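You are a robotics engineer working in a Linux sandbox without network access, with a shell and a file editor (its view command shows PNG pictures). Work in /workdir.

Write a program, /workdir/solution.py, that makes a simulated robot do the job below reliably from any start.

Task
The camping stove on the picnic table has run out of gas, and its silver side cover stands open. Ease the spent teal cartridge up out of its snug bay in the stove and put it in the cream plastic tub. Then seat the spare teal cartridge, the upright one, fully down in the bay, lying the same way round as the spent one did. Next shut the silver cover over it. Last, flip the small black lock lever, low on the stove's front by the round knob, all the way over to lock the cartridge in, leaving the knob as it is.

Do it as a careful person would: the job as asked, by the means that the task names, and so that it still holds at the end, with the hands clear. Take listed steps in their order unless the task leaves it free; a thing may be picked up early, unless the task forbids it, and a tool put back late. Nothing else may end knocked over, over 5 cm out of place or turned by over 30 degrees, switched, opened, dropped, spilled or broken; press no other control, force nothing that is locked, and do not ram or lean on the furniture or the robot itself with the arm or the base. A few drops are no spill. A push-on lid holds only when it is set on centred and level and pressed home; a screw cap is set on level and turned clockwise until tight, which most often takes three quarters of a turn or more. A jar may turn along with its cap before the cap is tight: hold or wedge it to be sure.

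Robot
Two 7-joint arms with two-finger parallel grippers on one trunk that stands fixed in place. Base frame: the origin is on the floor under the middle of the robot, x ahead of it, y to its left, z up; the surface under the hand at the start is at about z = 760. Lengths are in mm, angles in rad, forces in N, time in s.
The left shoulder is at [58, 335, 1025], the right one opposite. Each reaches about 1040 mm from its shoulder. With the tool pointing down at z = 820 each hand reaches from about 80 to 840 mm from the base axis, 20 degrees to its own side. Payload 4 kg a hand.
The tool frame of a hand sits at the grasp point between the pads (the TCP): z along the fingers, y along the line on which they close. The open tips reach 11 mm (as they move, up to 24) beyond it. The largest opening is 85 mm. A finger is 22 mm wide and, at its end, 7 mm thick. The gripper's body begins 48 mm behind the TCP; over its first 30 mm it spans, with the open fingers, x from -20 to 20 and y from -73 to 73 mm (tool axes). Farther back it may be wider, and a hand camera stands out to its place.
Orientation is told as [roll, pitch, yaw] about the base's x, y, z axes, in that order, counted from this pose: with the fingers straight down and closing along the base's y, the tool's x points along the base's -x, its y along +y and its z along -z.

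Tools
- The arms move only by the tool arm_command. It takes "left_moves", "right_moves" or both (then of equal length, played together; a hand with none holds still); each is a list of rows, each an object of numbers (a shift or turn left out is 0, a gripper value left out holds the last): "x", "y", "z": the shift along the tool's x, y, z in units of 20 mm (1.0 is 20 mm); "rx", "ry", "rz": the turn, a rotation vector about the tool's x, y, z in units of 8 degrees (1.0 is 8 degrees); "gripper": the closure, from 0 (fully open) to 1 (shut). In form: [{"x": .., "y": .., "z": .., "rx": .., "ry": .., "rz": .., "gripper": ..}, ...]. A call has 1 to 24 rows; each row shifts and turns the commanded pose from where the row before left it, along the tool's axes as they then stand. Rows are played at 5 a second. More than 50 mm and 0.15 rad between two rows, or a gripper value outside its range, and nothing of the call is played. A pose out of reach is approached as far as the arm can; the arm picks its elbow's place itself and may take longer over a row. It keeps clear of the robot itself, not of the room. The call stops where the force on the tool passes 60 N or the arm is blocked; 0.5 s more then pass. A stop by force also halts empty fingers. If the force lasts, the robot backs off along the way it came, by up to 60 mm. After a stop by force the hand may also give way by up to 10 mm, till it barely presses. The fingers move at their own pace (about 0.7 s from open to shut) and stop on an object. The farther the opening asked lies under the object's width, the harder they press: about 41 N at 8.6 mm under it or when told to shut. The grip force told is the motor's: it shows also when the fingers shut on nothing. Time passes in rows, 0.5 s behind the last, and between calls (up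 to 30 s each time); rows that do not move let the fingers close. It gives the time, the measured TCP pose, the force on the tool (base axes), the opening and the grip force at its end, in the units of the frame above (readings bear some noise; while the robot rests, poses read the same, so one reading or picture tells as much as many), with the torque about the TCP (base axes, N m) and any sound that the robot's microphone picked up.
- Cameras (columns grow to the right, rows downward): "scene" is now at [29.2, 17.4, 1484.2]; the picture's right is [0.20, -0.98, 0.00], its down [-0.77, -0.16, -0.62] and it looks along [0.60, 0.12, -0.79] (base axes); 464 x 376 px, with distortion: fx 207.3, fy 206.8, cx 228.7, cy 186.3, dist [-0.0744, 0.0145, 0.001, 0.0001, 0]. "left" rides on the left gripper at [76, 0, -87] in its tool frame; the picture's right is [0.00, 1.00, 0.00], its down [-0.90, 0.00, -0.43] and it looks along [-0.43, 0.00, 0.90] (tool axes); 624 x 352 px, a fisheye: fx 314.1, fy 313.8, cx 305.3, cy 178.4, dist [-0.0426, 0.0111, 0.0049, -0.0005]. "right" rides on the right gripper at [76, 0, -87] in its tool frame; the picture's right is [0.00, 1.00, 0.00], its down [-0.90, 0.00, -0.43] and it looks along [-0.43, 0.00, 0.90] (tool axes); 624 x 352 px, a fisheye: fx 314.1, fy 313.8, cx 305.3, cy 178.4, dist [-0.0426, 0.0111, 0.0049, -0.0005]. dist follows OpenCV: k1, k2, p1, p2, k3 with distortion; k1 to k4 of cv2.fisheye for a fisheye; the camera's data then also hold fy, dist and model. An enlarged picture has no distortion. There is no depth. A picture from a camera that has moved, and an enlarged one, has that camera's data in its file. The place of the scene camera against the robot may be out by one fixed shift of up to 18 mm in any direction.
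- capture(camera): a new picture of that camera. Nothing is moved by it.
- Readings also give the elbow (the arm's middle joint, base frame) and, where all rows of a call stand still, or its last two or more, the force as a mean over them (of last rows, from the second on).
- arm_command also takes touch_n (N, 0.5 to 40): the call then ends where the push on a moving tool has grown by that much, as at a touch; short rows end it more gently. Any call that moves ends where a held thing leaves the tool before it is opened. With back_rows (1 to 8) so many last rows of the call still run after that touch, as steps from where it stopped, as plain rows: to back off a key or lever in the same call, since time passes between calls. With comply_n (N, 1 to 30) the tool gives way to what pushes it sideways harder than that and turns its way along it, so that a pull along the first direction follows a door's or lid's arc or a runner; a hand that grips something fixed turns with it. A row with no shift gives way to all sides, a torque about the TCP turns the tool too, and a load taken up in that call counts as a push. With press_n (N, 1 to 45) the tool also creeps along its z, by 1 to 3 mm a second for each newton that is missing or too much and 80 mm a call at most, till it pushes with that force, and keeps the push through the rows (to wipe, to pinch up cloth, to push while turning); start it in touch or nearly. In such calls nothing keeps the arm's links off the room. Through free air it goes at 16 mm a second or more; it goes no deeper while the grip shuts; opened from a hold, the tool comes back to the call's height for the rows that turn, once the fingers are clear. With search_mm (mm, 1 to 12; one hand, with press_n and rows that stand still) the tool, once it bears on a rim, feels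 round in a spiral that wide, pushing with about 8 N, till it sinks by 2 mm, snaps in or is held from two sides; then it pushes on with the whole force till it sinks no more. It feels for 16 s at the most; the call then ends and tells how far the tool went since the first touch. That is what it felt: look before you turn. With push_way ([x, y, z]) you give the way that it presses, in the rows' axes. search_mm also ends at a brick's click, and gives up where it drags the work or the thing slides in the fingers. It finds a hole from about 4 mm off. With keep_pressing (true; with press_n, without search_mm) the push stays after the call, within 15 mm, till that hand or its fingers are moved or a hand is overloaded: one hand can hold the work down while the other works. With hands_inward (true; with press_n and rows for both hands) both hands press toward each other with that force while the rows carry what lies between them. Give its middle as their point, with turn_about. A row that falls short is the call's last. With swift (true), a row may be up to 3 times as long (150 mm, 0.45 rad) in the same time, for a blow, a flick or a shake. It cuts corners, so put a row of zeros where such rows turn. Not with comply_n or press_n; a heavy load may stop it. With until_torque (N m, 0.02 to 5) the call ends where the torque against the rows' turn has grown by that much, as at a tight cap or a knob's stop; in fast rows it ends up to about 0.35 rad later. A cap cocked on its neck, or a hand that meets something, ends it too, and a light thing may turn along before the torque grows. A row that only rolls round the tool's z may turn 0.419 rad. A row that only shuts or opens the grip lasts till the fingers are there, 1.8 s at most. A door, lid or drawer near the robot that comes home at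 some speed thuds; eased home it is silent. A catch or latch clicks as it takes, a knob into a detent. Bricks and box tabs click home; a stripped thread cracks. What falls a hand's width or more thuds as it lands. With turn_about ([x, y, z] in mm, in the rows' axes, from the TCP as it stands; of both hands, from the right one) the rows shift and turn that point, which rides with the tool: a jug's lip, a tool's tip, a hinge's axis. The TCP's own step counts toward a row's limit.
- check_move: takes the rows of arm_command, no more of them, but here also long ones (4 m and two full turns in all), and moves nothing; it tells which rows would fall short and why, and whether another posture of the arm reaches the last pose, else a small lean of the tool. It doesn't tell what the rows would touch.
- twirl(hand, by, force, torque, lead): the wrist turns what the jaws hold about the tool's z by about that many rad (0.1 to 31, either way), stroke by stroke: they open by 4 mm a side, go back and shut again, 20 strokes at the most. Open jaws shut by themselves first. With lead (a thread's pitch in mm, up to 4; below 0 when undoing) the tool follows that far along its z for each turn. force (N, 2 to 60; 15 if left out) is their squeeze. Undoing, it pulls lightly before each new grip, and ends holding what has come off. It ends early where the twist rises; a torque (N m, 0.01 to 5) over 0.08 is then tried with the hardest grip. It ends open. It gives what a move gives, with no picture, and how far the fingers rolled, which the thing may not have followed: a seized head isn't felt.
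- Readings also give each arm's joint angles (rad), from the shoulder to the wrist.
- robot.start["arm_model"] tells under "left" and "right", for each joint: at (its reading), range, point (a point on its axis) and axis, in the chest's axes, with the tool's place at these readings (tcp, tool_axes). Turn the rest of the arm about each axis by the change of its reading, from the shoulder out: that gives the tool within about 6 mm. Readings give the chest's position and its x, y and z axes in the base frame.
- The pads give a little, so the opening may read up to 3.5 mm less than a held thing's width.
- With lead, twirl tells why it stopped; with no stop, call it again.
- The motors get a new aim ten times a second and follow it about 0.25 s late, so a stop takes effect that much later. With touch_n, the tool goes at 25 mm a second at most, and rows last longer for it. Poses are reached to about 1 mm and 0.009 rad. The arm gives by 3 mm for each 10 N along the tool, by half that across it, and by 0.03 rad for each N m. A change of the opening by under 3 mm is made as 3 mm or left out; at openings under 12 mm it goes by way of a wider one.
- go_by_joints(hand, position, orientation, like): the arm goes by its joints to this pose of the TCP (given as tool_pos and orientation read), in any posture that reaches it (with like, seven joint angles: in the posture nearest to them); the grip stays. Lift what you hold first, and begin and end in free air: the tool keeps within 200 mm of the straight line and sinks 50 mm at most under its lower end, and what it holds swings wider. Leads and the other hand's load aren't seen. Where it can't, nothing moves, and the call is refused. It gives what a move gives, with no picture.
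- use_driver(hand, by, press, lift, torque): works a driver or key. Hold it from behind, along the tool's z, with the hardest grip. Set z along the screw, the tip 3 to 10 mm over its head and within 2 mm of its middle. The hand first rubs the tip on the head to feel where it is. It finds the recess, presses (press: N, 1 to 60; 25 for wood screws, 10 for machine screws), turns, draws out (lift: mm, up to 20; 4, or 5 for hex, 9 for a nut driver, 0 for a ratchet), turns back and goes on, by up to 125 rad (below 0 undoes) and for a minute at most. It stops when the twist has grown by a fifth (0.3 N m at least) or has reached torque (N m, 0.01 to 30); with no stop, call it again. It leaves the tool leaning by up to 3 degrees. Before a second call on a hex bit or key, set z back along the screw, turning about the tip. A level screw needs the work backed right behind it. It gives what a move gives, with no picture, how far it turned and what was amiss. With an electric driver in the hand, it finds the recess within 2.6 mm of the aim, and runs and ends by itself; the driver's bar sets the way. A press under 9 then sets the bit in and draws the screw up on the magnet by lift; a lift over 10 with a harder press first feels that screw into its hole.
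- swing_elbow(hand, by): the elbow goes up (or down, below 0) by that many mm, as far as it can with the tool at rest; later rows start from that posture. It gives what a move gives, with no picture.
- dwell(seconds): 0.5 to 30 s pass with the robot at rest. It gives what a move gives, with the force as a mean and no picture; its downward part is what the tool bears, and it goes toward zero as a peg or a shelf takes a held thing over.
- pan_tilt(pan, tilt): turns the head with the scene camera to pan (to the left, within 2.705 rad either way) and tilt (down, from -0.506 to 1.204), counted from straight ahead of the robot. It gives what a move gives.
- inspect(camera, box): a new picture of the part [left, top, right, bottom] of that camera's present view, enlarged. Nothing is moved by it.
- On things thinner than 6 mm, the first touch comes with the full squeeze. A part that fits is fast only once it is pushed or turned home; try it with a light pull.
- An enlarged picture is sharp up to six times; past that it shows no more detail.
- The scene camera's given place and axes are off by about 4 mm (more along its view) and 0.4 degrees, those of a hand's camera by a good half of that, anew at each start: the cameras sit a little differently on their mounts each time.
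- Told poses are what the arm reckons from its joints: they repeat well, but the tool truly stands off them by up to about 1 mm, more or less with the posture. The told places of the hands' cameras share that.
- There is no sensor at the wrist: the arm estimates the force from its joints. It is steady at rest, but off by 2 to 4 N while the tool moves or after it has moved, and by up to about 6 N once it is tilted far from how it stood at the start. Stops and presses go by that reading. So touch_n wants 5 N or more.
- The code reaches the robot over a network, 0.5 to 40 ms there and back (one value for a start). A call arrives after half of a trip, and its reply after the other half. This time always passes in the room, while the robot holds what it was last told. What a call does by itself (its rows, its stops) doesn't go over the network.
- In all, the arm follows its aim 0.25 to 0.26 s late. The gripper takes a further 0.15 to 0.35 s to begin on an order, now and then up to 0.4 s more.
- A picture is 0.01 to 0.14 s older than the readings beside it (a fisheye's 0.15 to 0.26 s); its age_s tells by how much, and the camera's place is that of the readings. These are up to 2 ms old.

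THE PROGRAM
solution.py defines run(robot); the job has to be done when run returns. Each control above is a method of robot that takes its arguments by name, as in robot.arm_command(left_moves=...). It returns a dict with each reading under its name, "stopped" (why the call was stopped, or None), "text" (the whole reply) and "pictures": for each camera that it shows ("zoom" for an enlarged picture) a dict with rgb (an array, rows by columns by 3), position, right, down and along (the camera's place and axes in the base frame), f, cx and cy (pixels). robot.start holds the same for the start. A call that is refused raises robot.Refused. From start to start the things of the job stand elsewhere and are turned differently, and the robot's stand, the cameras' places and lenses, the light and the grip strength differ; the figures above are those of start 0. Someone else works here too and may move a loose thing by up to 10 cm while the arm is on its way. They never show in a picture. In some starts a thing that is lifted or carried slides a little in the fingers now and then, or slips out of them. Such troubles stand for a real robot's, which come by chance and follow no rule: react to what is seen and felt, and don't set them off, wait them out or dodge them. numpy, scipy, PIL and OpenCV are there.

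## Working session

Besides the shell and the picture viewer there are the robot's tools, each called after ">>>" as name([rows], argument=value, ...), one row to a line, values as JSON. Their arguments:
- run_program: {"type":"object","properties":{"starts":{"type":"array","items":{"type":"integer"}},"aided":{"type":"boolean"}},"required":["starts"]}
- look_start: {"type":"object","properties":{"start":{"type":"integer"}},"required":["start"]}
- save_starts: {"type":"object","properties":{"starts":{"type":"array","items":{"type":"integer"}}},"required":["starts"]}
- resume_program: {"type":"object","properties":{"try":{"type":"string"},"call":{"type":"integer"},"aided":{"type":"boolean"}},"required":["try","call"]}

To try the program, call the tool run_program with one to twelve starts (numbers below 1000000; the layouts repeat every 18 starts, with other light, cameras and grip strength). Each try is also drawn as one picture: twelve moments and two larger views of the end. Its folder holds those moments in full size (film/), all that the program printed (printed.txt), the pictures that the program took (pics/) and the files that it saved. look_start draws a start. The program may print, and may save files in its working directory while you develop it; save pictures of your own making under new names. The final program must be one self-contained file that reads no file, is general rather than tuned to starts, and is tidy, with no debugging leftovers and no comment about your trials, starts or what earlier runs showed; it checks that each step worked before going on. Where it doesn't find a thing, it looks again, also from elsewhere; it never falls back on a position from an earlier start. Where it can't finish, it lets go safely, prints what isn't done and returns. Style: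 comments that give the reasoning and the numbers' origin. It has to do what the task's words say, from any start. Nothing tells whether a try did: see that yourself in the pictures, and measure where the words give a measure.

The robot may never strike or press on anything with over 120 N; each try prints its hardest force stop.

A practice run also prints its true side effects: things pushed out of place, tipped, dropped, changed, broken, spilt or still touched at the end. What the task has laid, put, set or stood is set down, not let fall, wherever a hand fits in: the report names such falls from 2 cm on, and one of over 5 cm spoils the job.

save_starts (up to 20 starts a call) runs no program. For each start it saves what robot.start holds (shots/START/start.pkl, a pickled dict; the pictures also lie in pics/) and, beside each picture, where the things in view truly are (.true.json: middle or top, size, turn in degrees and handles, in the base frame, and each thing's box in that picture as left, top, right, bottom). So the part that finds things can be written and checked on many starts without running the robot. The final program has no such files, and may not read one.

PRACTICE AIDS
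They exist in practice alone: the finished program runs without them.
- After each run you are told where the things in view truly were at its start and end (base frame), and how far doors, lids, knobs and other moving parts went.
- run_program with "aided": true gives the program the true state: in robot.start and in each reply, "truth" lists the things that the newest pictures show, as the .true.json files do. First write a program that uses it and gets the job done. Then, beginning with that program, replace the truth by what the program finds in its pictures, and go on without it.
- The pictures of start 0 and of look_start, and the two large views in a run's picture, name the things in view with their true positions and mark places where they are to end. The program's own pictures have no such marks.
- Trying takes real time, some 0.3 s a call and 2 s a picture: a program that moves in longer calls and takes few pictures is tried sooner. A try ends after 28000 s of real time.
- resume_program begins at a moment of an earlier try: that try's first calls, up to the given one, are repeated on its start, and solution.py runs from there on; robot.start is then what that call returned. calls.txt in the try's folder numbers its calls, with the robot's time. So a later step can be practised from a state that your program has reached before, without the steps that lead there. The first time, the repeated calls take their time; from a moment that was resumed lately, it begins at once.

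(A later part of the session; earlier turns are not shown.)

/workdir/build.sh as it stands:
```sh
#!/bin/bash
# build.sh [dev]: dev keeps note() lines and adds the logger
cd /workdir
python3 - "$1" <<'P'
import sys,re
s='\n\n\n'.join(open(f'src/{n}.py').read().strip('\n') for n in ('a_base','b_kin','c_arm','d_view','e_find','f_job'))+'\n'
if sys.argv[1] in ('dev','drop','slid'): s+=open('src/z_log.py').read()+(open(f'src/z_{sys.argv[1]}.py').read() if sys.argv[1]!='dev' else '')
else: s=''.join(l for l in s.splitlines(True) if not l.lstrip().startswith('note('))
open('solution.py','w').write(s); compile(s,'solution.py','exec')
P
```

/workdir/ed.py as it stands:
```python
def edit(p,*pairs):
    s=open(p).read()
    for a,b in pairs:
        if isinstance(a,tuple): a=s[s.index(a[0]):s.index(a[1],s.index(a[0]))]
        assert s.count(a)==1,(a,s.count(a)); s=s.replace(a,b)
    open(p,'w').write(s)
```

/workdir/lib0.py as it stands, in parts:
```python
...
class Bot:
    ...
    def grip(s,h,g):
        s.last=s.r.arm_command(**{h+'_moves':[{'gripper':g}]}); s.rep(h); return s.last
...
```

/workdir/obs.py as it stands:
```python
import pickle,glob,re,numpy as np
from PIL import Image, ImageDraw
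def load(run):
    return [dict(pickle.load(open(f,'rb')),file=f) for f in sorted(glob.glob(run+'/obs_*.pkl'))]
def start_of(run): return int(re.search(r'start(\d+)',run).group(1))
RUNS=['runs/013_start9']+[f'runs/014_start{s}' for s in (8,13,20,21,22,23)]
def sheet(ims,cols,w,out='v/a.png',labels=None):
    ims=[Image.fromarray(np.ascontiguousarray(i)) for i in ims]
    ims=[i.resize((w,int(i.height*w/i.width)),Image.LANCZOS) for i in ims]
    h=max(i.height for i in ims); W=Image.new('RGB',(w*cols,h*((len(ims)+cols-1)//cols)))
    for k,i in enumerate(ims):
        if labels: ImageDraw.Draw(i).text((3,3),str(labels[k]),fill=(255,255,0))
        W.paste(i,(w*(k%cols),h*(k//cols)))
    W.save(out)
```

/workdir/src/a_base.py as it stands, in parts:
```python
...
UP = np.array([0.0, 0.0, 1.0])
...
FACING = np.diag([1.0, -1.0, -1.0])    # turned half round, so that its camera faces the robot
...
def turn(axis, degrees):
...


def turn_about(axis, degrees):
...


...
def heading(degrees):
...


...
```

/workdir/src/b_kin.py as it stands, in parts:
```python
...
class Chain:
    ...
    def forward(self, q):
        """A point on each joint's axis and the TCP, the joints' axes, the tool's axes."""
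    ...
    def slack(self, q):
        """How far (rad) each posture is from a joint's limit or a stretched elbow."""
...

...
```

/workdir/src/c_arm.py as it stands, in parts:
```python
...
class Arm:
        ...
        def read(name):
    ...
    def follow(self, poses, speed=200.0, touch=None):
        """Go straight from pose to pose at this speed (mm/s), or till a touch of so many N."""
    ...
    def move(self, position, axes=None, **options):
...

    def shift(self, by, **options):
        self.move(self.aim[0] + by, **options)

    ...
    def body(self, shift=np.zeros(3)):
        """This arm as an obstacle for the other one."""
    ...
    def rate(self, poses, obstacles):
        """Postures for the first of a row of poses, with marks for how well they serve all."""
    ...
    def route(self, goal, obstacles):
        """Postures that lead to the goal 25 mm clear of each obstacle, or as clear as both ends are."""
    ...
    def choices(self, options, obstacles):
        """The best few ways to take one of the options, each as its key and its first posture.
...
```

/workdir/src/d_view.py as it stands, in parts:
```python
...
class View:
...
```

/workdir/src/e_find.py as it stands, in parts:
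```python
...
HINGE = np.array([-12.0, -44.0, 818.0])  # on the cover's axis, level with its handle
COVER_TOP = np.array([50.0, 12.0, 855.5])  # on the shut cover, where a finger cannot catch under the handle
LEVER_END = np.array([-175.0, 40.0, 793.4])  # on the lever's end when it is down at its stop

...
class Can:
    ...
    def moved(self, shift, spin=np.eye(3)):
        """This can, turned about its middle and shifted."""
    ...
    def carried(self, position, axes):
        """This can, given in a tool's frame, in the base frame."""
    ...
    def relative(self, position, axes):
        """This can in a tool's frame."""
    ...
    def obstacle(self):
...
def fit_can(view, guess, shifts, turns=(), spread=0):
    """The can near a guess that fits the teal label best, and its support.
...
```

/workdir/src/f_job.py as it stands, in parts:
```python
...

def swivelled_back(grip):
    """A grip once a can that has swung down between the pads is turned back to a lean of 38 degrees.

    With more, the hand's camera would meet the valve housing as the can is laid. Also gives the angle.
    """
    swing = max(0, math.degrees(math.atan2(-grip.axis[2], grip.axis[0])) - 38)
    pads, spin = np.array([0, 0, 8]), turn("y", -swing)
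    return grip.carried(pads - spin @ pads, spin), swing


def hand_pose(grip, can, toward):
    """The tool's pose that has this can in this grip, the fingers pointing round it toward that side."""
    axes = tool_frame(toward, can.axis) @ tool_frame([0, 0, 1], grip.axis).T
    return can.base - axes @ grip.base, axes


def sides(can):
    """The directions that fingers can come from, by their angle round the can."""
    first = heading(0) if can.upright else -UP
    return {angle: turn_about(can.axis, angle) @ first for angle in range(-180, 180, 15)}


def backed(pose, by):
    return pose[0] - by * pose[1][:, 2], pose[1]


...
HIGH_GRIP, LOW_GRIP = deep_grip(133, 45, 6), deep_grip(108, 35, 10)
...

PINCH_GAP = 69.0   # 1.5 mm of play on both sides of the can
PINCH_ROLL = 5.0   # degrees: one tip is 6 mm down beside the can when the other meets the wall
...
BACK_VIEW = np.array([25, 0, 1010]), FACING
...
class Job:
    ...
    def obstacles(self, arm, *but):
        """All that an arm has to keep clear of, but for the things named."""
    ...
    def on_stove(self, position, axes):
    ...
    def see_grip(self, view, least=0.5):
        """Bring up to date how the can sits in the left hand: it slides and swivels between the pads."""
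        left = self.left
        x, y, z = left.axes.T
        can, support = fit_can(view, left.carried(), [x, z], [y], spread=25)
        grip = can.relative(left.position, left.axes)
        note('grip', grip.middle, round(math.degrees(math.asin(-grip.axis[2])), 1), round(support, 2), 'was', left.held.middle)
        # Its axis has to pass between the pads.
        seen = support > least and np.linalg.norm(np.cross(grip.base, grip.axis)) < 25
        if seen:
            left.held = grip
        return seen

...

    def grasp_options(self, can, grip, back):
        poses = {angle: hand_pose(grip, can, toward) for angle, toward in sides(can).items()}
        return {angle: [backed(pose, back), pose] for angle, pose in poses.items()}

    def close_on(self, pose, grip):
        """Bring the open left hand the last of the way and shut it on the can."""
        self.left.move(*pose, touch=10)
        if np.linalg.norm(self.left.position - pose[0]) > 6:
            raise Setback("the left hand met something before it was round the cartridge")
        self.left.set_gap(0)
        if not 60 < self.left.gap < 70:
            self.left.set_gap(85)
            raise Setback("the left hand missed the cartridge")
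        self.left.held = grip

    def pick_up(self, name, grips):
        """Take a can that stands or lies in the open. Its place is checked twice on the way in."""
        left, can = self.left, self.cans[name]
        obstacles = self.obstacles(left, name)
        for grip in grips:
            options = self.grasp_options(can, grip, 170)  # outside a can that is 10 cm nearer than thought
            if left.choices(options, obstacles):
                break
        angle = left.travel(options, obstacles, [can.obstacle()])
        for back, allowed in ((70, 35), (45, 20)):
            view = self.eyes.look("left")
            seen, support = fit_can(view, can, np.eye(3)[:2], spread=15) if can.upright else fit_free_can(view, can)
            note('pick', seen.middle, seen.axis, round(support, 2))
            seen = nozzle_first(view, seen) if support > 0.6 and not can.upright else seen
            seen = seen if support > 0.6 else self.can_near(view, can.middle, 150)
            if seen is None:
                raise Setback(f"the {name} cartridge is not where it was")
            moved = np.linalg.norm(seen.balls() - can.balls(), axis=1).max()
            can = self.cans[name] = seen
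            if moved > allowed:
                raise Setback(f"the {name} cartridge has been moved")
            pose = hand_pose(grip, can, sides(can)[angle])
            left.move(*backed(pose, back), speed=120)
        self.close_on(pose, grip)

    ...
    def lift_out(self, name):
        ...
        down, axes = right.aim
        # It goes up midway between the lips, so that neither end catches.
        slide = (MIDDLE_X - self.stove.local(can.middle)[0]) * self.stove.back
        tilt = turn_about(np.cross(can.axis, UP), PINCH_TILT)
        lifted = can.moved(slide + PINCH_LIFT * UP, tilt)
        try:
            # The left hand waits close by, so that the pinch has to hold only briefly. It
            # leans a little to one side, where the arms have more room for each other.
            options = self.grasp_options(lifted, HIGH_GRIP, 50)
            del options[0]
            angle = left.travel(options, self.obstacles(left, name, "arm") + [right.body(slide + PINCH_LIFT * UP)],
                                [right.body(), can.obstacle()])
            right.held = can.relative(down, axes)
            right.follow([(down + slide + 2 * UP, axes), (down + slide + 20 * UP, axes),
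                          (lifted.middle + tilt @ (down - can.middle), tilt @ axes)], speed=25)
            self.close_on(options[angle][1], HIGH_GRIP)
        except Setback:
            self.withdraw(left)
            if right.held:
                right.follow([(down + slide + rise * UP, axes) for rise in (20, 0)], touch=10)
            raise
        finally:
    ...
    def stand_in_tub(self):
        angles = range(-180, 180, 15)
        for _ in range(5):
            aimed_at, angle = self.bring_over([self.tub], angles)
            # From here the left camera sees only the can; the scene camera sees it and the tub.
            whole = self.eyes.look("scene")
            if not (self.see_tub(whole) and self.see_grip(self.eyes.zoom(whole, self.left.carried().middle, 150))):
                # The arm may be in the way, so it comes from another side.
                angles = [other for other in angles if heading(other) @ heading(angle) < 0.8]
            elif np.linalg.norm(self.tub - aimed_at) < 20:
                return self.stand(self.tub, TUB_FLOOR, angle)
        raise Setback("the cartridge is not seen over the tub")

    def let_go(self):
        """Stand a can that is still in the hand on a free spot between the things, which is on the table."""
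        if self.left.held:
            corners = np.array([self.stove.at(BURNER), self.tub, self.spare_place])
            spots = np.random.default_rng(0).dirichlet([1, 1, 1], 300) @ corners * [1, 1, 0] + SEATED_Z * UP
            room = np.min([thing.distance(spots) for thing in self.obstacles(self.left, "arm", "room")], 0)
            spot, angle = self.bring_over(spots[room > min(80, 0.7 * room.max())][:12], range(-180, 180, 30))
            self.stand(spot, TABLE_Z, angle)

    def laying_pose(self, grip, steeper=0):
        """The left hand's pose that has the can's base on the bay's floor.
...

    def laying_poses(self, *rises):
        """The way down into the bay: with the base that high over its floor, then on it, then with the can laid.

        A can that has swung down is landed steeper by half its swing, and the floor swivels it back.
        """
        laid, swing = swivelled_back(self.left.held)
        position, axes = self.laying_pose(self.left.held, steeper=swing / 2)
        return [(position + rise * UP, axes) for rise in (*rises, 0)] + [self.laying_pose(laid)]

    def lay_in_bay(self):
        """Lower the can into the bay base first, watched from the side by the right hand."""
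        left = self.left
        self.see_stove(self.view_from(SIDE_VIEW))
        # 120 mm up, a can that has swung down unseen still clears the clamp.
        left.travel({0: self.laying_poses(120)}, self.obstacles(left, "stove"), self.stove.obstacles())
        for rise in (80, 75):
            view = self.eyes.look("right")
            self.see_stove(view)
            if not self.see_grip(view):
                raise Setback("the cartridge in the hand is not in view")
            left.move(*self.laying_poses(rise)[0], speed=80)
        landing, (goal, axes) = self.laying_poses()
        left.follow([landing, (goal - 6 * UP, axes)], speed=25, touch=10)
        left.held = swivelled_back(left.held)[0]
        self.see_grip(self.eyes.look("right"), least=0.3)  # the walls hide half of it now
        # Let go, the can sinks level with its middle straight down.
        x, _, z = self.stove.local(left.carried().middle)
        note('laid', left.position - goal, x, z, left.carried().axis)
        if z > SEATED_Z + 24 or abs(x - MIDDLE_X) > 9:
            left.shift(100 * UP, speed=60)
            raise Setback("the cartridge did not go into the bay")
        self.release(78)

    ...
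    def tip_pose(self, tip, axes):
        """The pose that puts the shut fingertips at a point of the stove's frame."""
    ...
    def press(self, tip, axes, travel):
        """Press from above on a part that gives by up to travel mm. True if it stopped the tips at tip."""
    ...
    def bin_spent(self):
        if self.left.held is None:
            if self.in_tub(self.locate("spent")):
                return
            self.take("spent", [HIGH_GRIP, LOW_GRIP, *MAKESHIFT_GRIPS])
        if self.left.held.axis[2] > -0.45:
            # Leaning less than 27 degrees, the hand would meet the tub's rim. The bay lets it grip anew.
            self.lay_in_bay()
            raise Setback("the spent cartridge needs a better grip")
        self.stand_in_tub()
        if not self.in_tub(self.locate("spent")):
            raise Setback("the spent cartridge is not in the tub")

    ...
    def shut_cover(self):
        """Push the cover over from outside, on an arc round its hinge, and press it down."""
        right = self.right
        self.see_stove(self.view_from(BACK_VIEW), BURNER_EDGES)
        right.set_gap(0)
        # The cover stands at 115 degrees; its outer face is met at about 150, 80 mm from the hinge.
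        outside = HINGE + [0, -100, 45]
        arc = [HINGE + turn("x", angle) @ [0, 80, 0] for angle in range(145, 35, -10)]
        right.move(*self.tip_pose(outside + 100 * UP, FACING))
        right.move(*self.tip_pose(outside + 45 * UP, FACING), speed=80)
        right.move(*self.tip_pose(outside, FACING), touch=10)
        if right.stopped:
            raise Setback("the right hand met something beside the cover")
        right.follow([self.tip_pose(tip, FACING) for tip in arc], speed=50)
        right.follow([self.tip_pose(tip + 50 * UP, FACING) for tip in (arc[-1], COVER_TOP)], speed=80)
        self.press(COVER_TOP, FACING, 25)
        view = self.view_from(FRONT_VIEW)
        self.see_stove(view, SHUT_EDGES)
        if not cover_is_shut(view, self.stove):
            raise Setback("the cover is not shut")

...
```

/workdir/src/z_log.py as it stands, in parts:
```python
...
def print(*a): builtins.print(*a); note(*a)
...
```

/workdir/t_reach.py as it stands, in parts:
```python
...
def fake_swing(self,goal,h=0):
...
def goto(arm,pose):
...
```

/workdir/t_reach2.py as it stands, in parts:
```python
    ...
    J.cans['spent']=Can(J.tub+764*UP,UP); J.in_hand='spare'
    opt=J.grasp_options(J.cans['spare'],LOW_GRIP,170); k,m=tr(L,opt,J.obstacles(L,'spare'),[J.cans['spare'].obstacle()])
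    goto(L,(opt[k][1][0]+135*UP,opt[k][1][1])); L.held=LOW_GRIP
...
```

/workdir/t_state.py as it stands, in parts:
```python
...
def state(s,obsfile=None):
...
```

```bash
cd /workdir; python3 - <<'E'
from ed import edit
edit('src/e_find.py',
('''COVER_TOP = np.array([50.0, 12.0, 855.5])  # on the shut cover, where a finger cannot catch under the handle
''','''HANDLE = np.array([-10.0, 38.0, 852.5])  # on the shut cover's handle
'''))
edit('src/f_job.py',
('range(145, 35, -10)]','range(145, 30, -10)]'),
('''        right.follow([self.tip_pose(tip + 50 * UP, FACING) for tip in (arc[-1], COVER_TOP)], speed=80)
        self.press(COVER_TOP, FACING, 25)
''','''        # The last degrees are pressed on the handle; on the round crown a rubber tip would jam.
        right.shift(30 * UP, speed=50)
        self.press(HANDLE, FACING, 25)
'''))
E
sed -i 's/COVER_TOP/HANDLE/' t_reach.py; ./build.sh dev; cat > t5.py <<'E'
exec(open('t_reach.py').read().split('for s in range(18):')[0])
import glob
for f in ('016','027','037'):
    J=state(8,sorted(x for x in glob.glob('runs/032_start8/obs_*.pkl') if x[-7:-4]>=f)[0]); L,R=J.left,J.right; o=J.stove.origin
    ax=turn('x',-5)@FACING
    for z in (1000,950,900,870,830): goto(R,(o+[0,-3,z],ax))
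    print(f,'R',R.joints,R.chain.forward(R.joints[None])[0][0,3],'L',L.joints)
    lifted=J.cans['spent'].moved(45*UP,turn('y',12)); opt=J.grasp_options(lifted,HIGH_GRIP,50); del opt[0]; J.in_hand='spent'
    ob=J.obstacles(L,'spent','arm')+[R.body(45*UP)]
    ch=L.choices(opt,ob)
    for k,q in ch:
        r=L.route(q,ob+[R.body(),J.cans['spent'].obstacle()])
        print(k,q,L.chain.slack(q[None]),None if r is None else len(r))
E
python3 t5.py
```

```text
016 R [ 1.12  0.87  0.63  1.38 -0.45  1.1  -0.44] [ 207.55  -41.49 1293.32] L [-0.79  0.2   0.05  1.3  -0.01  1.64 -2.31]
15 [ 0.35  0.36 -0.76  2.33 -1.57 -0.63 -2.55] [0.2] None
15 [ 0.11  0.54 -1.16  2.32 -1.54 -0.89 -2.55] [0.21] None
15 [ 0.03  0.73 -1.39  2.32 -1.51 -1.15 -2.54] [0.21] 3
027 R [ 1.12  0.87  0.63  1.38 -0.45  1.1  -0.44] [ 206.78  -40.56 1292.74] L [-0.79  0.2   0.05  1.3  -0.01  1.64 -2.31]
15 [ 0.35  0.36 -0.76  2.33 -1.57 -0.63 -2.55] [0.2] None
15 [ 0.11  0.54 -1.16  2.32 -1.54 -0.89 -2.55] [0.21] None
15 [ 0.03  0.73 -1.39  2.32 -1.51 -1.15 -2.54] [0.21] 3
037 R [ 1.12  0.87  0.62  1.38 -0.44  1.1  -0.45] [ 207.88  -41.89 1293.56] L [-0.79  0.2   0.05  1.3  -0.01  1.64 -2.31]
15 [ 0.35  0.36 -0.76  2.33 -1.57 -0.63 -2.55] [0.2] None
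15 [ 0.11  0.54 -1.16  2.32 -1.54 -0.89 -2.55] [0.21] None
15 [ 0.03  0.73 -1.39  2.32 -1.51 -1.15 -2.54] [0.21] 3
```

```bash
cd /workdir; cat > t5.py <<'E'
exec(open('t_reach.py').read().split('for s in range(18):')[0])
import glob
J=state(8,'runs/032_start8/obs_016.pkl' if glob.glob('runs/032_start8/obs_016.pkl') else sorted(glob.glob('runs/032_start8/obs_*.pkl'))[5]); L,R=J.left,J.right; o=J.stove.origin
qL=L.joints
rb=R.rate([J.on_stove(*BACK_VIEW)],J.obstacles(R))
ax=turn('x',-5)@FACING
for qR,m in zip(*rb):
    fake_swing(R,qR)
    for z in (1000,950,900,870,830): goto(R,(o+[0,-3,z],ax))
    print('R',R.joints,R.chain.forward(R.joints[None])[0][0,3],round(m,2))
    lifted=J.cans['spent'].moved(45*UP,turn('y',12)); J.in_hand='spent'
    ob=J.obstacles(L,'spent','arm')+[R.body(45*UP)]
    for back in (50,120):
        out=[]
        for a in (-20,-10,0,10,15,20,30):
            pose=hand_pose(HIGH_GRIP,lifted,turn_about(lifted.axis,a)@-UP)
            ch=L.choices({a:[backed(pose,back),backed(pose,50),pose]},ob)[:3]
            out.append(f'{a}:'+''.join(str(len(r)) if (r:=L.route(q,ob+[R.body(),J.cans['spent'].obstacle()])) is not None else 'x' for k,q in ch))
        print('   ',back,*out)
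E
time python3 t5.py
```

```text
R [ 0.25  1.26 -1.4   1.33  1.23  1.58 -1.54] [ 449.55 -242.83 1158.14] 1.17
    50 -20: -10: 0:3xx 10:333 15:232 20:233 30:
    120 -20: -10: 0:232 10:222 15:222 20:222 30:
R [ 0.25  1.26 -1.4   1.33 -1.91 -1.58  1.6 ] [ 449.48 -242.67 1158.25] 0.97
    50 -20: -10: 0:3xx 10:333 15:232 20:233 30:
    120 -20: -10: 0:232 10:222 15:222 20:222 30:
R [ 0.28  1.13 -1.17  1.33  1.04  1.41 -1.46] [ 425.32 -233.59 1210.14] 1.44
    50 -20: -10: 0:3xx 10:4xx 15:333 20:223 30:
    120 -20: -10: 0:xx2 10:232 15:222 20:222 30:
R [ 0.28  1.13 -1.17  1.34 -2.1  -1.41  1.68] [ 425.19 -233.38 1210.29] 1.22
    50 -20: -10: 0:3xx 10:4xx 15:333 20:223 30:
    120 -20: -10: 0:xx2 10:232 15:222 20:222 30:
R [ 0.36  1.01 -0.91  1.34  0.83  1.26 -1.34] [ 393.63 -214.61 1253.84] 1.68
    50 -20: -10: 0:3xx 10:xxx 15:334 20:223 30:
    120 -20: -10: 0:332 10:222 15:322 20:222 30:
R [ 0.36  1.01 -0.91  1.34 -2.31 -1.26  1.8 ] [ 393.44 -214.35 1253.97] 1.43
    50 -20: -10: 0:3xx 10:xxx 15:334 20:223 30:
    120 -20: -10: 0:332 10:222 15:322 20:222 30:
R [ 0.47  0.91 -0.63  1.34  0.59  1.15 -1.2 ] [ 356.78 -187.49 1286.86] 1.81
    50 -20: -10: 0:3x4 10:33x 15:333 20:223 30:
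    120 -20: -10: 0:xx2 10:322 15:222 20:322 30:
R [ 0.47  0.91 -0.63  1.34 -2.55 -1.15  1.94] [ 356.56 -187.18 1286.94] 1.28
    50 -20: -10: 0:3x4 10:33x 15:333 20:223 30:
    120 -20: -10: 0:xx2 10:322 15:222 20:322 30:
R [ 0.62  0.84 -0.32  1.35  0.33  1.07 -1.02] [ 316.88 -153.9  1307.75] 1.86
    50 -20: -10: 0:3x4 10:33x 15:344 20:233 30:
    120 -20: -10: 0:x32 10:322 15:222 20:222 30:
R [ 0.62  0.84 -0.32  1.35 -2.81 -1.07  2.12] [ 316.65 -153.56 1307.74] 0.81
    50 -20: -10: 0:3x4 10:x3x 15:344 20:233 30:
    120 -20: -10: 0:x32 10:322 15:222 20:222 30:
R [ 0.8   0.81  0.02  1.36  0.05  1.04 -0.81] [ 276.05 -115.62 1315.36] 1.91
    50 -20: -10: 0:x4x 10:x3x 15:344 20:233 30:
    120 -20: -10: 0:332 10:x32 15:222 20:222 30:
R [ 0.98  0.82  0.36  1.37 -0.23  1.05 -0.6 ] [ 236.71  -74.82 1308.95] 1.96
    50 -20: -10: 0:xxx 10:xxx 15:343 20:223 30:
    120 -20: -10: 0:xx3 10:xx2 15:232 20:222 30:
R [ 0.98  0.82  0.36  1.37  2.91 -1.05  2.54] [ 236.52  -74.46 1308.74] 0.75
    50 -20: -10: 0:xxx 10:xxx 15:343 20:223 30:
    120 -20: -10: 0:xx3 10:3x2 15:232 20:222 30:
R [ 1.15  0.88  0.68  1.38 -0.5   1.12 -0.41] [ 201.22  -33.79 1288.31] 1.99
    50 -20: -10: 0:434 10:3xx 15:xxx 20:22x 30:
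    120 -20: -10: 0:4x2 10:xx2 15:3x2 20:222 30:
R [ 1.15  0.89  0.68  1.38  2.65 -1.12  2.73] [ 201.08  -33.45 1288.  ] 1.16
    50 -20: -10: 0:434 10:3xx 15:xxx 20:22x 30:
    120 -20: -10: 0:4x2 10:xx2 15:xx2 20:222 30:
R [ 1.27  0.98  0.98  1.38 -0.74  1.23 -0.24] [ 171.88    5.17 1253.5 ] 1.85
    50 -20: -10: 0: 10:32x 15:xxx 20:xxx 30:
    120 -20: -10: 0: 10: 15:xx2 20:xx2 30:
R [ 1.27  0.98  0.98  1.38  2.4  -1.23  2.9 ] [ 171.83    5.44 1253.12] 0.91
    50 -20: -10: 0: 10:32x 15:xxx 20:xxx 30:
    120 -20: -10: 0: 10: 15:xx2 20:xx2 30:
R [ 1.35  1.11  1.25  1.39 -0.96  1.38 -0.11] [ 151.48   38.98 1205.59] 1.59
    50 -20: -10: 0: 10: 15: 20:2xx 30:
    120 -20: -10: 0: 10: 15: 20:xx2 30:
R [ 1.35  1.11  1.25  1.39  2.18 -1.38  3.03] [ 151.55   39.15 1205.21] 0.69
    50 -20: -10: 0: 10: 15: 20:23x 30:
    120 -20: -10: 0: 10: 15: 20:x32 30:
R [ 1.39  1.26  1.5   1.39 -1.16  1.56 -0.02] [ 142.76   63.98 1147.95] 1.3
    50 -20: -10: 0: 10: 15: 20: 30:
    120 -20: -10: 0: 10: 15: 20: 30:
real	7m22.546s
user	7m16.497s
sys	0m3.638s
```

```bash
cd /workdir; python3 - <<'E'
from ed import edit
edit('src/f_job.py',
(('def sides(can):','def backed(pose, by):'),
'''def grasp_pose(grip, can, angle):
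    """The same for fingers that come from this angle round the can; on a lying can, 0 is from above."""
    return hand_pose(grip, can, turn_about(can.axis, angle) @ (heading(0) if can.upright else -UP))


'''),
(('    def grasp_options(self, can, grip, back):','    def close_on('),
'''    def grasp_options(self, can, grip, back, angles):
        poses = {angle: grasp_pose(grip, can, angle) for angle in angles}
        return {angle: [backed(pose, back), pose] for angle, pose in poses.items()}

'''),
('''            options = self.grasp_options(can, grip, 170)  # outside a can that is 10 cm nearer than thought
''','''            # 170 mm back, the hand is outside a can that is 10 cm nearer than thought.
            options = self.grasp_options(can, grip, 170, ALL_ROUND)
'''),
('pose = hand_pose(grip, can, sides(can)[angle])','pose = grasp_pose(grip, can, angle)'),
('''            options = self.grasp_options(lifted, HIGH_GRIP, 50)
            del options[0]
''','''            options = self.grasp_options(lifted, HIGH_GRIP, 120, (-30, -20, -15, 15, 20, 30))
'''),
('''            right.held = can.relative(down, axes)
''','''            left.move(*backed(options[angle][1], 50), speed=80)
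            right.held = can.relative(down, axes)
'''),
('''        angles = range(-180, 180, 15)
''','''        angles = ALL_ROUND
'''),
('''[:12], range(-180, 180, 30))''','''[:12], ALL_ROUND[::2])'''),
('''PINCH_GAP = 69.0 ''','''ALL_ROUND = range(-180, 180, 15)  # the sides that a hand may come from, in degrees
PINCH_GAP = 69.0 '''))
E
sed -i 's/opt=J.grasp_options(lifted,HIGH_GRIP,50); del opt\[0\]/opt=J.grasp_options(lifted,HIGH_GRIP,120,(-30,-20,-15,15,20,30))/; s/LOW_GRIP,170)/LOW_GRIP,170,ALL_ROUND)/g; s/for s in range(18):/for s in map(int,sys.argv[1:]):/' t_reach.py t_reach2.py; ./build.sh dev; for g in "0 1 2 3 4 5 6 7 8" "9 10 11 12 13 14 15 16 17"; do OMP_NUM_THREADS=1 python3 t_reach.py $g & done; wait; grep -n "SLID" -B3 -A25 runs/032_start109/log.txt | grep -v "capture\|inspect" | cut -c1-150 | head -70
```

```text
 9  HO 15/1.0/2 TUB -60/0.6/3/z1072 SP -30/0.6/1 LAY 0/0.7/2/z1010 COV 1.0 1.0 LEV 0/0.6/1  3s
10  HO 15/0.4/2 TUB -60/0.7/2/z1072 SP -60/0.7/1 LAY 0/0.8/2/z1054 COV 0.7 0.9 LEV 0/0.8/1  3s
11  HO 15/0.6/2 TUB -60/0.8/2/z1072 SP -60/0.6/1 LAY 0/0.9/2/z1039 COV 1.0 0.9 LEV 0/0.9/1  2s
12  HO 15/0.4/2 TUB 90/0.7/2/z1072 SP -60/0.5/1 LAY 0/0.9/2/z1031 COV 0.9 0.8 LEV 0/0.9/1  4s
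13  HO 15/0.8/2 TUB -90/0.7/2/z1100 SP -60/0.9/1 LAY 0/0.8/2/z1058 COV 0.9 1.0 LEV 0/0.6/1  3s
14  HO 15/0.3/2 TUB -45/0.8/2/z1080 SP -45/1.0/1 LAY 0/0.8/2/z1009 COV 0.9 0.9 LEV 0/0.9/1  3s
15  HO 15/0.6/2 TUB -90/0.5/2/z1072 SP -60/0.8/1 LAY 0/0.9/3/z1009 COV 0.8 0.9 LEV 0/0.7/1  3s
16  HO 15/0.5/2 TUB -75/0.7/2/z1096 SP -60/0.7/1 LAY 0/1.0/3/z1056 COV 1.0 0.9 LEV 0/0.8/1  3s
17  HO 15/0.6/2 TUB -60/0.8/2/z1093 SP -60/0.9/1 LAY 0/0.9/3/z1009 COV 0.8 0.9 LEV 0/0.7/1  3s
 0  HO 15/0.6/2 TUB -60/0.8/2/z1090 SP -60/0.6/1 LAY 0/0.9/2/z1039 COV 1.0 0.9 LEV 0/0.9/1  3s
 1  HO 15/0.8/2 TUB -75/0.6/2/z1080 SP -60/0.9/1 LAY 0/1.0/2/z1009 COV 0.8 1.0 LEV 0/0.5/1  3s
 2  HO 15/0.9/2 TUB -90/0.5/2/z1096 SP -75/0.7/1 LAY 0/0.7/3/z1015 COV 0.8 0.9 LEV 0/0.5/1  3s
 3  HO 15/0.9/2 TUB -75/0.5/2/z1072 SP -75/0.7/1 LAY 0/0.7/2/z1031 COV 0.6 0.7 LEV 0/0.3/1  3s
 4  HO 15/0.8/2 TUB -75/0.7/2/z1084 SP -60/1.0/1 LAY 0/0.8/3/z1023 COV 0.9 1.0 LEV 0/0.7/1  3s
 5  HO 15/0.7/2 TUB -90/0.5/2/z1093 SP -60/0.9/1 LAY 0/0.8/3/z1076 COV 0.8 1.0 LEV 0/0.6/1  3s
 6  HO 15/0.7/2 TUB -90/0.5/2/z1093 SP -60/0.8/1 LAY 0/1.0/2/z1015 COV 0.8 1.0 LEV 0/0.6/1  3s
 7  HO 15/0.5/2 TUB -90/0.5/2/z1076 SP -60/0.7/1 LAY 0/0.9/3/z1044 COV 0.8 0.9 LEV 0/0.7/1  3s
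 8  HO 15/0.2/3 TUB 105/0.5/2/z1072 SP -30/0.5/2 LAY 0/0.6/2/z1016 COV 0.8 0.8 LEV 0/0.9/1  4s
102-tub [442.39 455.53   0.  ] 1.0
103-table [(array([691.02, 356.36, 851.  ]), array([0., 0., 1.]), np.float64(0.78)), (array([425.84, 437.35, 855.  ]), array([0., 0., 1.]), 0.5)]
104-located spare [691.02 356.36 851.  ] [0. 0. 1.]
105:SLID {'h': 124.31545956761907, 'lean': 66.2829687904434, 'fail': 0}
106-  #67 121.5 go_ l 640.8 406.0 1047.4 o 0 23 135 F 0.8 -1.7 -1.1 gap 85.3 0
108-pick [692.06 355.84 851.  ] [0. 0. 1.] 0.3
109-near [(array([440.58, 456.05, 851.  ]), array([0., 0., 1.]), np.float64(0.23))]
110-Setback: the spare cartridge is not where it was.
111-  #70 126.0 go_ l 330.4 619.9 1149.2 o 0 0 -180 F -0.6 -0.4 0.3 gap 85.3 0
113-tub [442.48 455.56   0.  ] 1.0
114-table [(array([691.22, 356.35, 851.  ]), array([0., 0., 1.]), np.float64(0.78)), (array([425.78, 437.59, 855.  ]), array([0., 0., 1.]), 0.5)]
115-located spare [691.22 356.35 851.  ] [0. 0. 1.]
116-  #73 131.2 go_ l 618.3 484.0 970.6 o 0 55 120 F 1.0 -2.3 1.1 gap 85.3 0
118-pick [692.53 354.43 851.  ] [0. 0. 1.] 0.9
119-  #76 134.7 arm l 658.5 411.7 914.9 o 0 55 120 F 1.5 -2.8 0.3 gap 85.3 0
121-pick [691.98 355.07 851.  ] [0. 0. 1.] 0.87
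122-  #79 136.8 arm l 668.9 394.0 900.8 o 0 55 120 F 1.0 -1.9 0.6 gap 85.3 0
123-  #80 139.1 arm l 686.7 362.1 874.9 o 0 55 120 F 0.6 -3.1 1.5 gap 85.3 0
124-  #81 140.9 arm l 686.4 362.1 874.9 o 1 55 120 F 0.6 -3.5 1.8 gap 65.9 35
125-  #82 142.0 arm l 686.7 362.3 899.5 o 1 55 120 F 0.6 -3.7 -3.2 gap 65.9 34
126-  #     TRUE car[692, 353, 876] y-128 t0 in l[-13, 0, 22]
127-  #83 143.3 arm l 686.9 362.9 977.8 o 0 55 120 F 1.6 -3.6 0.4 gap 15.1 0  the held thing left the tool; the commanded pose is now the measured 
128-  #     TRUE car[690, 350, 851] y-127 t0
129-Setback: the cartridge slipped out of the left hand.
130-  #84 145.1 arm l 686.7 362.9 978.0 o 0 55 120 F 1.6 -3.5 0.6 gap 84.8 0
```

```bash
cd /workdir; python3 - <<'E'
from ed import edit
edit('src/f_job.py',
(('def swivelled_back(grip):','def hand_pose(grip, can, toward):'),
'''def swivelled(grip, by):
    """A grip after the can has swung down by so many degrees about the middle of the pads."""
    pads, spin = np.array([0, 0, 8]), turn("y", by)
    return grip.carried(pads - spin @ pads, spin)


def lean_of(grip):
    return math.degrees(math.atan2(-grip.axis[2], grip.axis[0]))


'''),
('''        can, support = fit_can(view, left.carried(), [x, z], [y], spread=25)
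''','''        guesses = [swivelled(left.held, by).carried(left.position, left.axes) for by in (0, 30)]
        can, support = max((fit_can(view, guess, [x, z], [y], spread=25) for guess in guesses), key=lambda fit: fit[1])
'''),
("round(math.degrees(math.asin(-grip.axis[2])), 1)","round(lean_of(grip), 1)"),
(('    def laying_poses(self, *rises):','    def lay_in_bay(self):'),
'''    def laying_poses(self, *rises):
        """The way down into the bay: with the base that high over its floor, then on it, then with the can laid.

        A can that has swung down is landed steeper by half its swing, and the floor swivels it back.
        """
        swing = self.swing()
        position, axes = self.laying_pose(self.left.held, steeper=swing / 2)
        return [(position + rise * UP, axes) for rise in (*rises, 0)] + [self.laying_pose(swivelled(self.left.held, -swing))]

    def swing(self):
        """How far the can has swung past a lean of 38 degrees, with which the camera just clears the valve housing."""
        return max(0, lean_of(self.left.held) - 38)

'''),
('''        left.held = swivelled_back(left.held)[0]
''','''        left.held = swivelled(left.held, -self.swing())
'''),
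('''        if self.left.held.axis[2] > -0.45:
            # Leaning less than 27 degrees, the hand would meet the tub's rim. The bay lets it grip anew.
''','''        if lean_of(self.left.held) < 27:
            # Leaning so little, the hand would meet the tub's rim. The bay lets it grip anew.
'''))
E
./build.sh dev; cat > t6.py <<'E'
exec(open('t_state.py').read())
from obs import load
import re,glob
note=lambda *a: print('   ',*a)
for run in ('032_start109','032_start5','032_start4'):
    log=open(f'runs/{run}/log.txt').read().split('\n')
    for i,l in enumerate(log):
        if l.startswith('grip'):
            n=[int(m.group(1)) for k in log[:i] if (m:=re.match(r'\s*#(\d+) (capture|inspect)',k))][-1]
            f=f'runs/{run}/obs_{n:03d}.pkl'; J=state(1,f); o=pickle.load(open(f,'rb'))
            was=np.array(l.split('was')[1].strip(' []').split(),float)
            if np.allclose(was,[-29.7,0,35.7],atol=.1):
                J.left.held=HIGH_GRIP; print(run,n,l); t0=time.time(); J.see_grip(View(o['pic'])); print('    ',round(time.time()-t0,1))
E
python3 t6.py
```

```text
032_start109 39 grip [-26.91   0.    41.59] 66.6 0.21 was [-29.7   0.   35.7]
    grip [-1.57 -0.   46.38] 90.4 0.88 was [-29.7   0.   35.7]
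     0.4
032_start109 46 grip [ 1.36  0.   45.24] 23.6 0.23 was [-29.7   0.   35.7]
    grip [14.   -0.   71.11] 89.5 0.77 was [-29.7   0.   35.7]
     0.4
032_start109 50 grip [-0.21  0.   41.37] 71.1 0.19 was [-29.7   0.   35.7]
    grip [ 7.5   0.   49.72] 77.6 0.25 was [-29.7   0.   35.7]
     0.4
032_start109 56 grip [-5.05 -0.   56.93] 80.0 0.82 was [-29.7   0.   35.7]
    grip [-3.63  0.   42.88] 80.1 0.82 was [-29.7   0.   35.7]
     0.4
032_start5 53 grip [-23.1   -0.    46.47] 58.8 0.84 was [-29.7   0.   35.7]
    grip [-19.61  -0.    30.16] 58.5 0.85 was [-29.7   0.   35.7]
     0.4
032_start4 37 grip [-12.63  -0.    54.32] 66.0 0.83 was [-29.7   0.   35.7]
    grip [ 2.8   0.   35.94] 65.5 0.81 was [-29.7   0.   35.7]
     0.4
```

>>> run_program(starts=[116,117,118,119,120,121,122,123], aided=true)

```text
start 116: the program ran to its end; ended at 260 s after 135 calls; force stops 0; side effects: none; picture: runs/033_start116/film.png
truly, at the start (base frame, mm): butane cartridge middle [454.0, 42.0, 809.0], turned -90.0 degrees; mixing tub middle [400.0, 588.0, 823.0], turned -22.0 degrees; butane cartridge middle [670.0, 513.0, 851.0], turned -70.0 degrees; cartridge bay top [457.0, 47.0, 776.0], turned -90.0 degrees; cartridge cover middle [458.0, -42.0, 847.0], turned to 115.0 degrees (shut 0.0, open 115.0); cartridge lock lever middle [289.0, 86.0, 802.0], turned to 0.0 degrees (shut 0.0, open 50.0); stove knob middle [294.0, 40.0, 816.0], turned to 0.0 degrees (shut 0.0, open 160.0); pot lid middle [725.0, 268.0, 927.0], turned -135.0 degrees; butane stove middle [443.0, 167.0, 807.0], turned -90.0 degrees; cartridge clamp middle [572.0, 47.0, 816.0], slid to 0.0 (shut 0.0, open 43.0); camp pot middle [725.0, 268.0, 835.0], turned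 -45.0 degrees
truly, at the end (base frame, mm): butane cartridge middle [396.0, 586.0, 855.0], turned 168.0 degrees; mixing tub middle [400.0, 588.0, 823.0], turned -22.0 degrees; butane cartridge middle [438.0, 44.0, 809.0], turned 90.0 degrees; cartridge cover middle [459.0, 45.0, 846.0], turned to -0.0 degrees (shut 0.0, open 115.0)
truly, parts that move: cartridge cover turns from 0 (shut) to 115 (open) degrees: 115 at the start, -0 to 115 on the way, -0 at the end; cartridge lock lever turns from 0 (shut) to 50 (open) degrees: 0 at the start, 0 to 50 on the way, 50 at the end; stove knob turns from 0 (shut) to 160 (open) degrees: 0 at the start, 0 to 0 on the way, 0 at the end; cartridge clamp slides from 0 (shut) to 43 (open) mm: 0 at the start, 0 to 43 on the way, 43 at the end
Setback: the lever has not gone over.
Done.

start 117: the program ran to its end; ended at 230 s after 122 calls; force stops 0; side effects: none; picture: runs/033_start117/film.png
truly, at the start (base frame, mm): butane cartridge middle [572.0, -191.0, 809.0], turned -90.0 degrees; mixing tub middle [625.0, 498.0, 823.0], turned 52.0 degrees; butane cartridge middle [767.0, 310.0, 851.0], turned 65.0 degrees; cartridge bay top [575.0, -186.0, 776.0], turned -90.0 degrees; cartridge cover middle [576.0, -275.0, 847.0], turned to 115.0 degrees (shut 0.0, open 115.0); cartridge lock lever middle [407.0, -147.0, 802.0], turned to 0.0 degrees (shut 0.0, open 50.0); stove knob middle [412.0, -193.0, 816.0], turned to 0.0 degrees (shut 0.0, open 160.0); butane stove middle [561.0, -66.0, 807.0], turned -90.0 degrees; cartridge clamp middle [690.0, -186.0, 816.0], slid to 0.0 (shut 0.0, open 43.0)
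truly, at the end (base frame, mm): butane cartridge middle [623.0, 499.0, 855.0], turned 4.0 degrees; mixing tub middle [625.0, 498.0, 823.0], turned 52.0 degrees; butane cartridge middle [554.0, -188.0, 809.0], turned -90.0 degrees; cartridge cover middle [576.0, -185.0, 846.0], turned to -0.0 degrees (shut 0.0, open 115.0); cartridge lock lever middle [407.0, -147.0, 790.0], turned to 50.0 degrees (shut 0.0, open 50.0)
truly, parts that move: cartridge cover turns from 0 (shut) to 115 (open) degrees: 115 at the start, -0 to 115 on the way, -0 at the end; cartridge lock lever turns from 0 (shut) to 50 (open) degrees: 0 at the start, 0 to 50 on the way, 50 at the end; stove knob turns from 0 (shut) to 160 (open) degrees: 0 at the start, 0 to 0 on the way, 0 at the end; cartridge clamp slides from 0 (shut) to 43 (open) mm: 0 at the start, 0 to 43 on the way, 43 at the end
Done.

start 118: the program ran to its end; ended at 248 s after 126 calls; force stops 0; side effects: none; picture: runs/033_start118/film.png
truly, at the start (base frame, mm): butane cartridge middle [454.0, -20.0, 809.0], turned -90.0 degrees; mixing tub middle [428.0, 510.0, 823.0], turned -34.0 degrees; butane cartridge middle [670.0, 451.0, 851.0], turned -70.0 degrees; cartridge bay top [457.0, -15.0, 776.0], turned -90.0 degrees; cartridge cover middle [458.0, -104.0, 847.0], turned to 115.0 degrees (shut 0.0, open 115.0); cartridge lock lever middle [289.0, 24.0, 802.0], turned to 0.0 degrees (shut 0.0, open 50.0); stove knob middle [294.0, -22.0, 816.0], turned to 0.0 degrees (shut 0.0, open 160.0); cartridge clamp middle [572.0, -15.0, 816.0], slid to 0.0 (shut 0.0, open 43.0); butane stove middle [443.0, 105.0, 807.0], turned -90.0 degrees; pot lid middle [725.0, 206.0, 927.0], turned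 -135.0 degrees; camp pot middle [725.0, 206.0, 835.0], turned -45.0 degrees
truly, at the end (base frame, mm): butane cartridge middle [431.0, 511.0, 855.0], turned 168.0 degrees; mixing tub middle [428.0, 510.0, 823.0], turned -34.0 degrees; butane cartridge middle [436.0, -17.0, 809.0], turned 90.0 degrees; cartridge bay top [457.0, -15.0, 776.0], turned -90.0 degrees; cartridge cover middle [458.0, -14.0, 846.0], turned to -0.0 degrees (shut 0.0, open 115.0); cartridge lock lever middle [289.0, 24.0, 790.0], turned to 50.0 degrees (shut 0.0, open 50.0)
truly, parts that move: cartridge cover turns from 0 (shut) to 115 (open) degrees: 115 at the start, -0 to 115 on the way, -0 at the end; cartridge lock lever turns from 0 (shut) to 50 (open) degrees: 0 at the start, 0 to 50 on the way, 50 at the end; stove knob turns from 0 (shut) to 160 (open) degrees: 0 at the start, 0 to 0 on the way, 0 at the end; cartridge clamp slides from 0 (shut) to 43 (open) mm: 0 at the start, 0 to 43 on the way, 43 at the end
Done.

start 119: the program ran to its end; ended at 219 s after 120 calls; force stops 0; side effects: none; picture: runs/033_start119/film.png
truly, at the start (base frame, mm): butane cartridge middle [554.0, -48.0, 809.0], turned -90.0 degrees; mixing tub middle [585.0, 481.0, 823.0], turned -138.0 degrees; butane cartridge middle [770.0, 423.0, 851.0], turned -70.0 degrees; cartridge bay top [557.0, -43.0, 776.0], turned -90.0 degrees; cartridge cover middle [558.0, -132.0, 847.0], turned to 115.0 degrees (shut 0.0, open 115.0); cartridge lock lever middle [389.0, -4.0, 802.0], turned to 0.0 degrees (shut 0.0, open 50.0); stove knob middle [394.0, -50.0, 816.0], turned to 0.0 degrees (shut 0.0, open 160.0); cartridge clamp middle [672.0, -43.0, 816.0], slid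 to 0.0 (shut 0.0, open 43.0); butane stove middle [543.0, 77.0, 807.0], turned -90.0 degrees
truly, at the end (base frame, mm): butane cartridge middle [589.0, 485.0, 855.0], turned 7.0 degrees; mixing tub middle [585.0, 481.0, 823.0], turned -138.0 degrees; butane cartridge middle [536.0, -42.0, 809.0], turned 90.0 degrees; cartridge cover middle [558.0, -42.0, 846.0], turned to -0.0 degrees (shut 0.0, open 115.0); cartridge lock lever middle [389.0, -4.0, 790.0], turned to 50.0 degrees (shut 0.0, open 50.0)
truly, parts that move: cartridge cover turns from 0 (shut) to 115 (open) degrees: 115 at the start, -0 to 115 on the way, -0 at the end; cartridge lock lever turns from 0 (shut) to 50 (open) degrees: 0 at the start, 0 to 50 on the way, 50 at the end; stove knob turns from 0 (shut) to 160 (open) degrees: 0 at the start, 0 to 0 on the way, 0 at the end; cartridge clamp slides from 0 (shut) to 43 (open) mm: 0 at the start, 0 to 43 on the way, 43 at the end
Done.

start 120: the program ran to its end; ended at 222 s after 119 calls; force stops 0; side effects: none; picture: runs/033_start120/film.png
truly, at the start (base frame, mm): butane cartridge middle [504.0, -5.0, 809.0], turned -90.0 degrees; mixing tub middle [499.0, 527.0, 823.0], turned -165.0 degrees; butane cartridge middle [720.0, 466.0, 851.0], turned -70.0 degrees; cartridge bay top [507.0, 0.0, 776.0], turned -90.0 degrees; cartridge cover middle [508.0, -89.0, 847.0], turned to 115.0 degrees (shut 0.0, open 115.0); cartridge lock lever middle [339.0, 39.0, 802.0], turned to 0.0 degrees (shut 0.0, open 50.0); stove knob middle [344.0, -7.0, 816.0], turned to 0.0 degrees (shut 0.0, open 160.0); cartridge clamp middle [622.0, 0.0, 816.0], slid to 0.0 (shut 0.0, open 43.0); butane stove middle [493.0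, 120.0, 807.0], turned -90.0 degrees
truly, at the end (base frame, mm): butane cartridge middle [501.0, 528.0, 855.0], turned 3.0 degrees; mixing tub middle [499.0, 527.0, 823.0], turned -165.0 degrees; butane cartridge middle [487.0, 5.0, 809.0], turned 90.0 degrees; cartridge cover middle [508.0, 1.0, 846.0], turned to -0.0 degrees (shut 0.0, open 115.0)
truly, parts that move: cartridge cover turns from 0 (shut) to 115 (open) degrees: 115 at the start, -0 to 115 on the way, -0 at the end; cartridge lock lever turns from 0 (shut) to 50 (open) degrees: 0 at the start, 0 to 50 on the way, 50 at the end; stove knob turns from 0 (shut) to 160 (open) degrees: 0 at the start, 0 to 0 on the way, 0 at the end; cartridge clamp slides from 0 (shut) to 43 (open) mm: 0 at the start, 0 to 43 on the way, 43 at the end
Done.

start 121: the program ran to its end; ended at 215 s after 118 calls; force stops 0; side effects: none; picture: runs/033_start121/film.png
truly, at the start (base frame, mm): butane cartridge middle [541.0, -141.0, 809.0], turned -90.0 degrees; mixing tub middle [542.0, 252.0, 823.0], turned -179.0 degrees; butane cartridge middle [741.0, 370.0, 851.0], turned -26.0 degrees; cartridge bay top [544.0, -136.0, 776.0], turned -90.0 degrees; cartridge cover middle [545.0, -225.0, 847.0], turned to 115.0 degrees (shut 0.0, open 115.0); cartridge lock lever middle [376.0, -97.0, 802.0], turned to 0.0 degrees (shut 0.0, open 50.0); stove knob middle [381.0, -143.0, 816.0], turned to 0.0 degrees (shut 0.0, open 160.0); butane stove middle [530.0, -16.0, 807.0], turned -90.0 degrees; pot lid middle [812.0, 85.0, 927.0], turned -135.0 degrees; cartridge clamp middle [659.0, -136.0, 816.0], slid to 0.0 (shut 0.0, open 43.0); camp pot middle [812.0, 85.0, 835.0], turned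 -45.0 degrees
truly, at the end (base frame, mm): butane cartridge middle [543.0, 254.0, 855.0], turned -27.0 degrees; mixing tub middle [542.0, 252.0, 823.0], turned -179.0 degrees; butane cartridge middle [523.0, -140.0, 809.0], turned -90.0 degrees; cartridge cover middle [545.0, -136.0, 846.0], turned to -0.0 degrees (shut 0.0, open 115.0); cartridge lock lever middle [376.0, -97.0, 790.0], turned to 50.0 degrees (shut 0.0, open 50.0)
truly, parts that move: cartridge cover turns from 0 (shut) to 115 (open) degrees: 115 at the start, -0 to 115 on the way, -0 at the end; cartridge lock lever turns from 0 (shut) to 50 (open) degrees: 0 at the start, 0 to 50 on the way, 50 at the end; stove knob turns from 0 (shut) to 160 (open) degrees: 0 at the start, 0 to 0 on the way, 0 at the end; cartridge clamp slides from 0 (shut) to 43 (open) mm: 0 at the start, 0 to 43 on the way, 43 at the end
Done.

start 122: the program ran to its end; ended at 226 s after 120 calls; force stops 0; side effects: none; picture: runs/033_start122/film.png
truly, at the start (base frame, mm): butane cartridge middle [504.0, 34.0, 809.0], turned -90.0 degrees; mixing tub middle [495.0, 592.0, 823.0], turned 168.0 degrees; butane cartridge middle [720.0, 505.0, 851.0], turned -70.0 degrees; cartridge cover middle [508.0, -50.0, 847.0], turned to 115.0 degrees (shut 0.0, open 115.0); cartridge lock lever middle [339.0, 78.0, 802.0], turned to 0.0 degrees (shut 0.0, open 50.0); stove knob middle [344.0, 32.0, 816.0], turned to 0.0 degrees (shut 0.0, open 160.0); butane stove middle [493.0, 159.0, 807.0], turned -90.0 degrees; cartridge clamp middle [622.0, 39.0, 816.0], slid to 0.0 (shut 0.0, open 43.0)
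truly, at the end (base frame, mm): butane cartridge middle [493.0, 591.0, 855.0], turned 18.0 degrees; mixing tub middle [495.0, 592.0, 823.0], turned 168.0 degrees; butane cartridge middle [486.0, 37.0, 809.0], turned 90.0 degrees; cartridge cover middle [507.0, 40.0, 846.0], turned to -0.0 degrees (shut 0.0, open 115.0); cartridge lock lever middle [339.0, 78.0, 790.0], turned to 50.0 degrees (shut 0.0, open 50.0)
truly, parts that move: cartridge cover turns from 0 (shut) to 115 (open) degrees: 115 at the start, -0 to 115 on the way, -0 at the end; cartridge lock lever turns from 0 (shut) to 50 (open) degrees: 0 at the start, 0 to 50 on the way, 50 at the end; stove knob turns from 0 (shut) to 160 (open) degrees: 0 at the start, 0 to 0 on the way, 0 at the end; cartridge clamp slides from 0 (shut) to 43 (open) mm: 0 at the start, 0 to 43 on the way, 43 at the end
Done.

start 123: the program ran to its end; ended at 220 s after 119 calls; force stops 0; side effects: none; picture: runs/033_start123/film.png
truly, at the start (base frame, mm): butane cartridge middle [504.0, -75.0, 809.0], turned -90.0 degrees; mixing tub middle [484.0, 381.0, 823.0], turned 32.0 degrees; butane cartridge middle [720.0, 396.0, 851.0], turned -70.0 degrees; cartridge bay top [507.0, -70.0, 776.0], turned -90.0 degrees; cartridge cover middle [508.0, -159.0, 847.0], turned to 115.0 degrees (shut 0.0, open 115.0); cartridge lock lever middle [339.0, -31.0, 802.0], turned to 0.0 degrees (shut 0.0, open 50.0); stove knob middle [344.0, -77.0, 816.0], turned to 0.0 degrees (shut 0.0, open 160.0); butane stove middle [493.0, 50.0, 807.0], turned -90.0 degrees; cartridge clamp middle [622.0, -70.0, 816.0], slid to 0.0 (shut 0.0, open 43.0); pot lid middle [775.0, 151.0, 927.0], turned -135.0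 degrees
truly, at the end (base frame, mm): butane cartridge middle [482.0, 379.0, 855.0], turned -27.0 degrees; mixing tub middle [484.0, 381.0, 823.0], turned 32.0 degrees; butane cartridge middle [487.0, -69.0, 809.0], turned 90.0 degrees; cartridge cover middle [508.0, -69.0, 846.0], turned to -0.0 degrees (shut 0.0, open 115.0); cartridge lock lever middle [339.0, -31.0, 790.0], turned to 50.0 degrees (shut 0.0, open 50.0)
truly, parts that move: cartridge cover turns from 0 (shut) to 115 (open) degrees: 115 at the start, -0 to 115 on the way, -0 at the end; cartridge lock lever turns from 0 (shut) to 50 (open) degrees: 0 at the start, 0 to 50 on the way, 50 at the end; stove knob turns from 0 (shut) to 160 (open) degrees: 0 at the start, 0 to 0 on the way, 0 at the end; cartridge clamp slides from 0 (shut) to 43 (open) mm: 0 at the start, 0 to 43 on the way, 43 at the end
Done.
```

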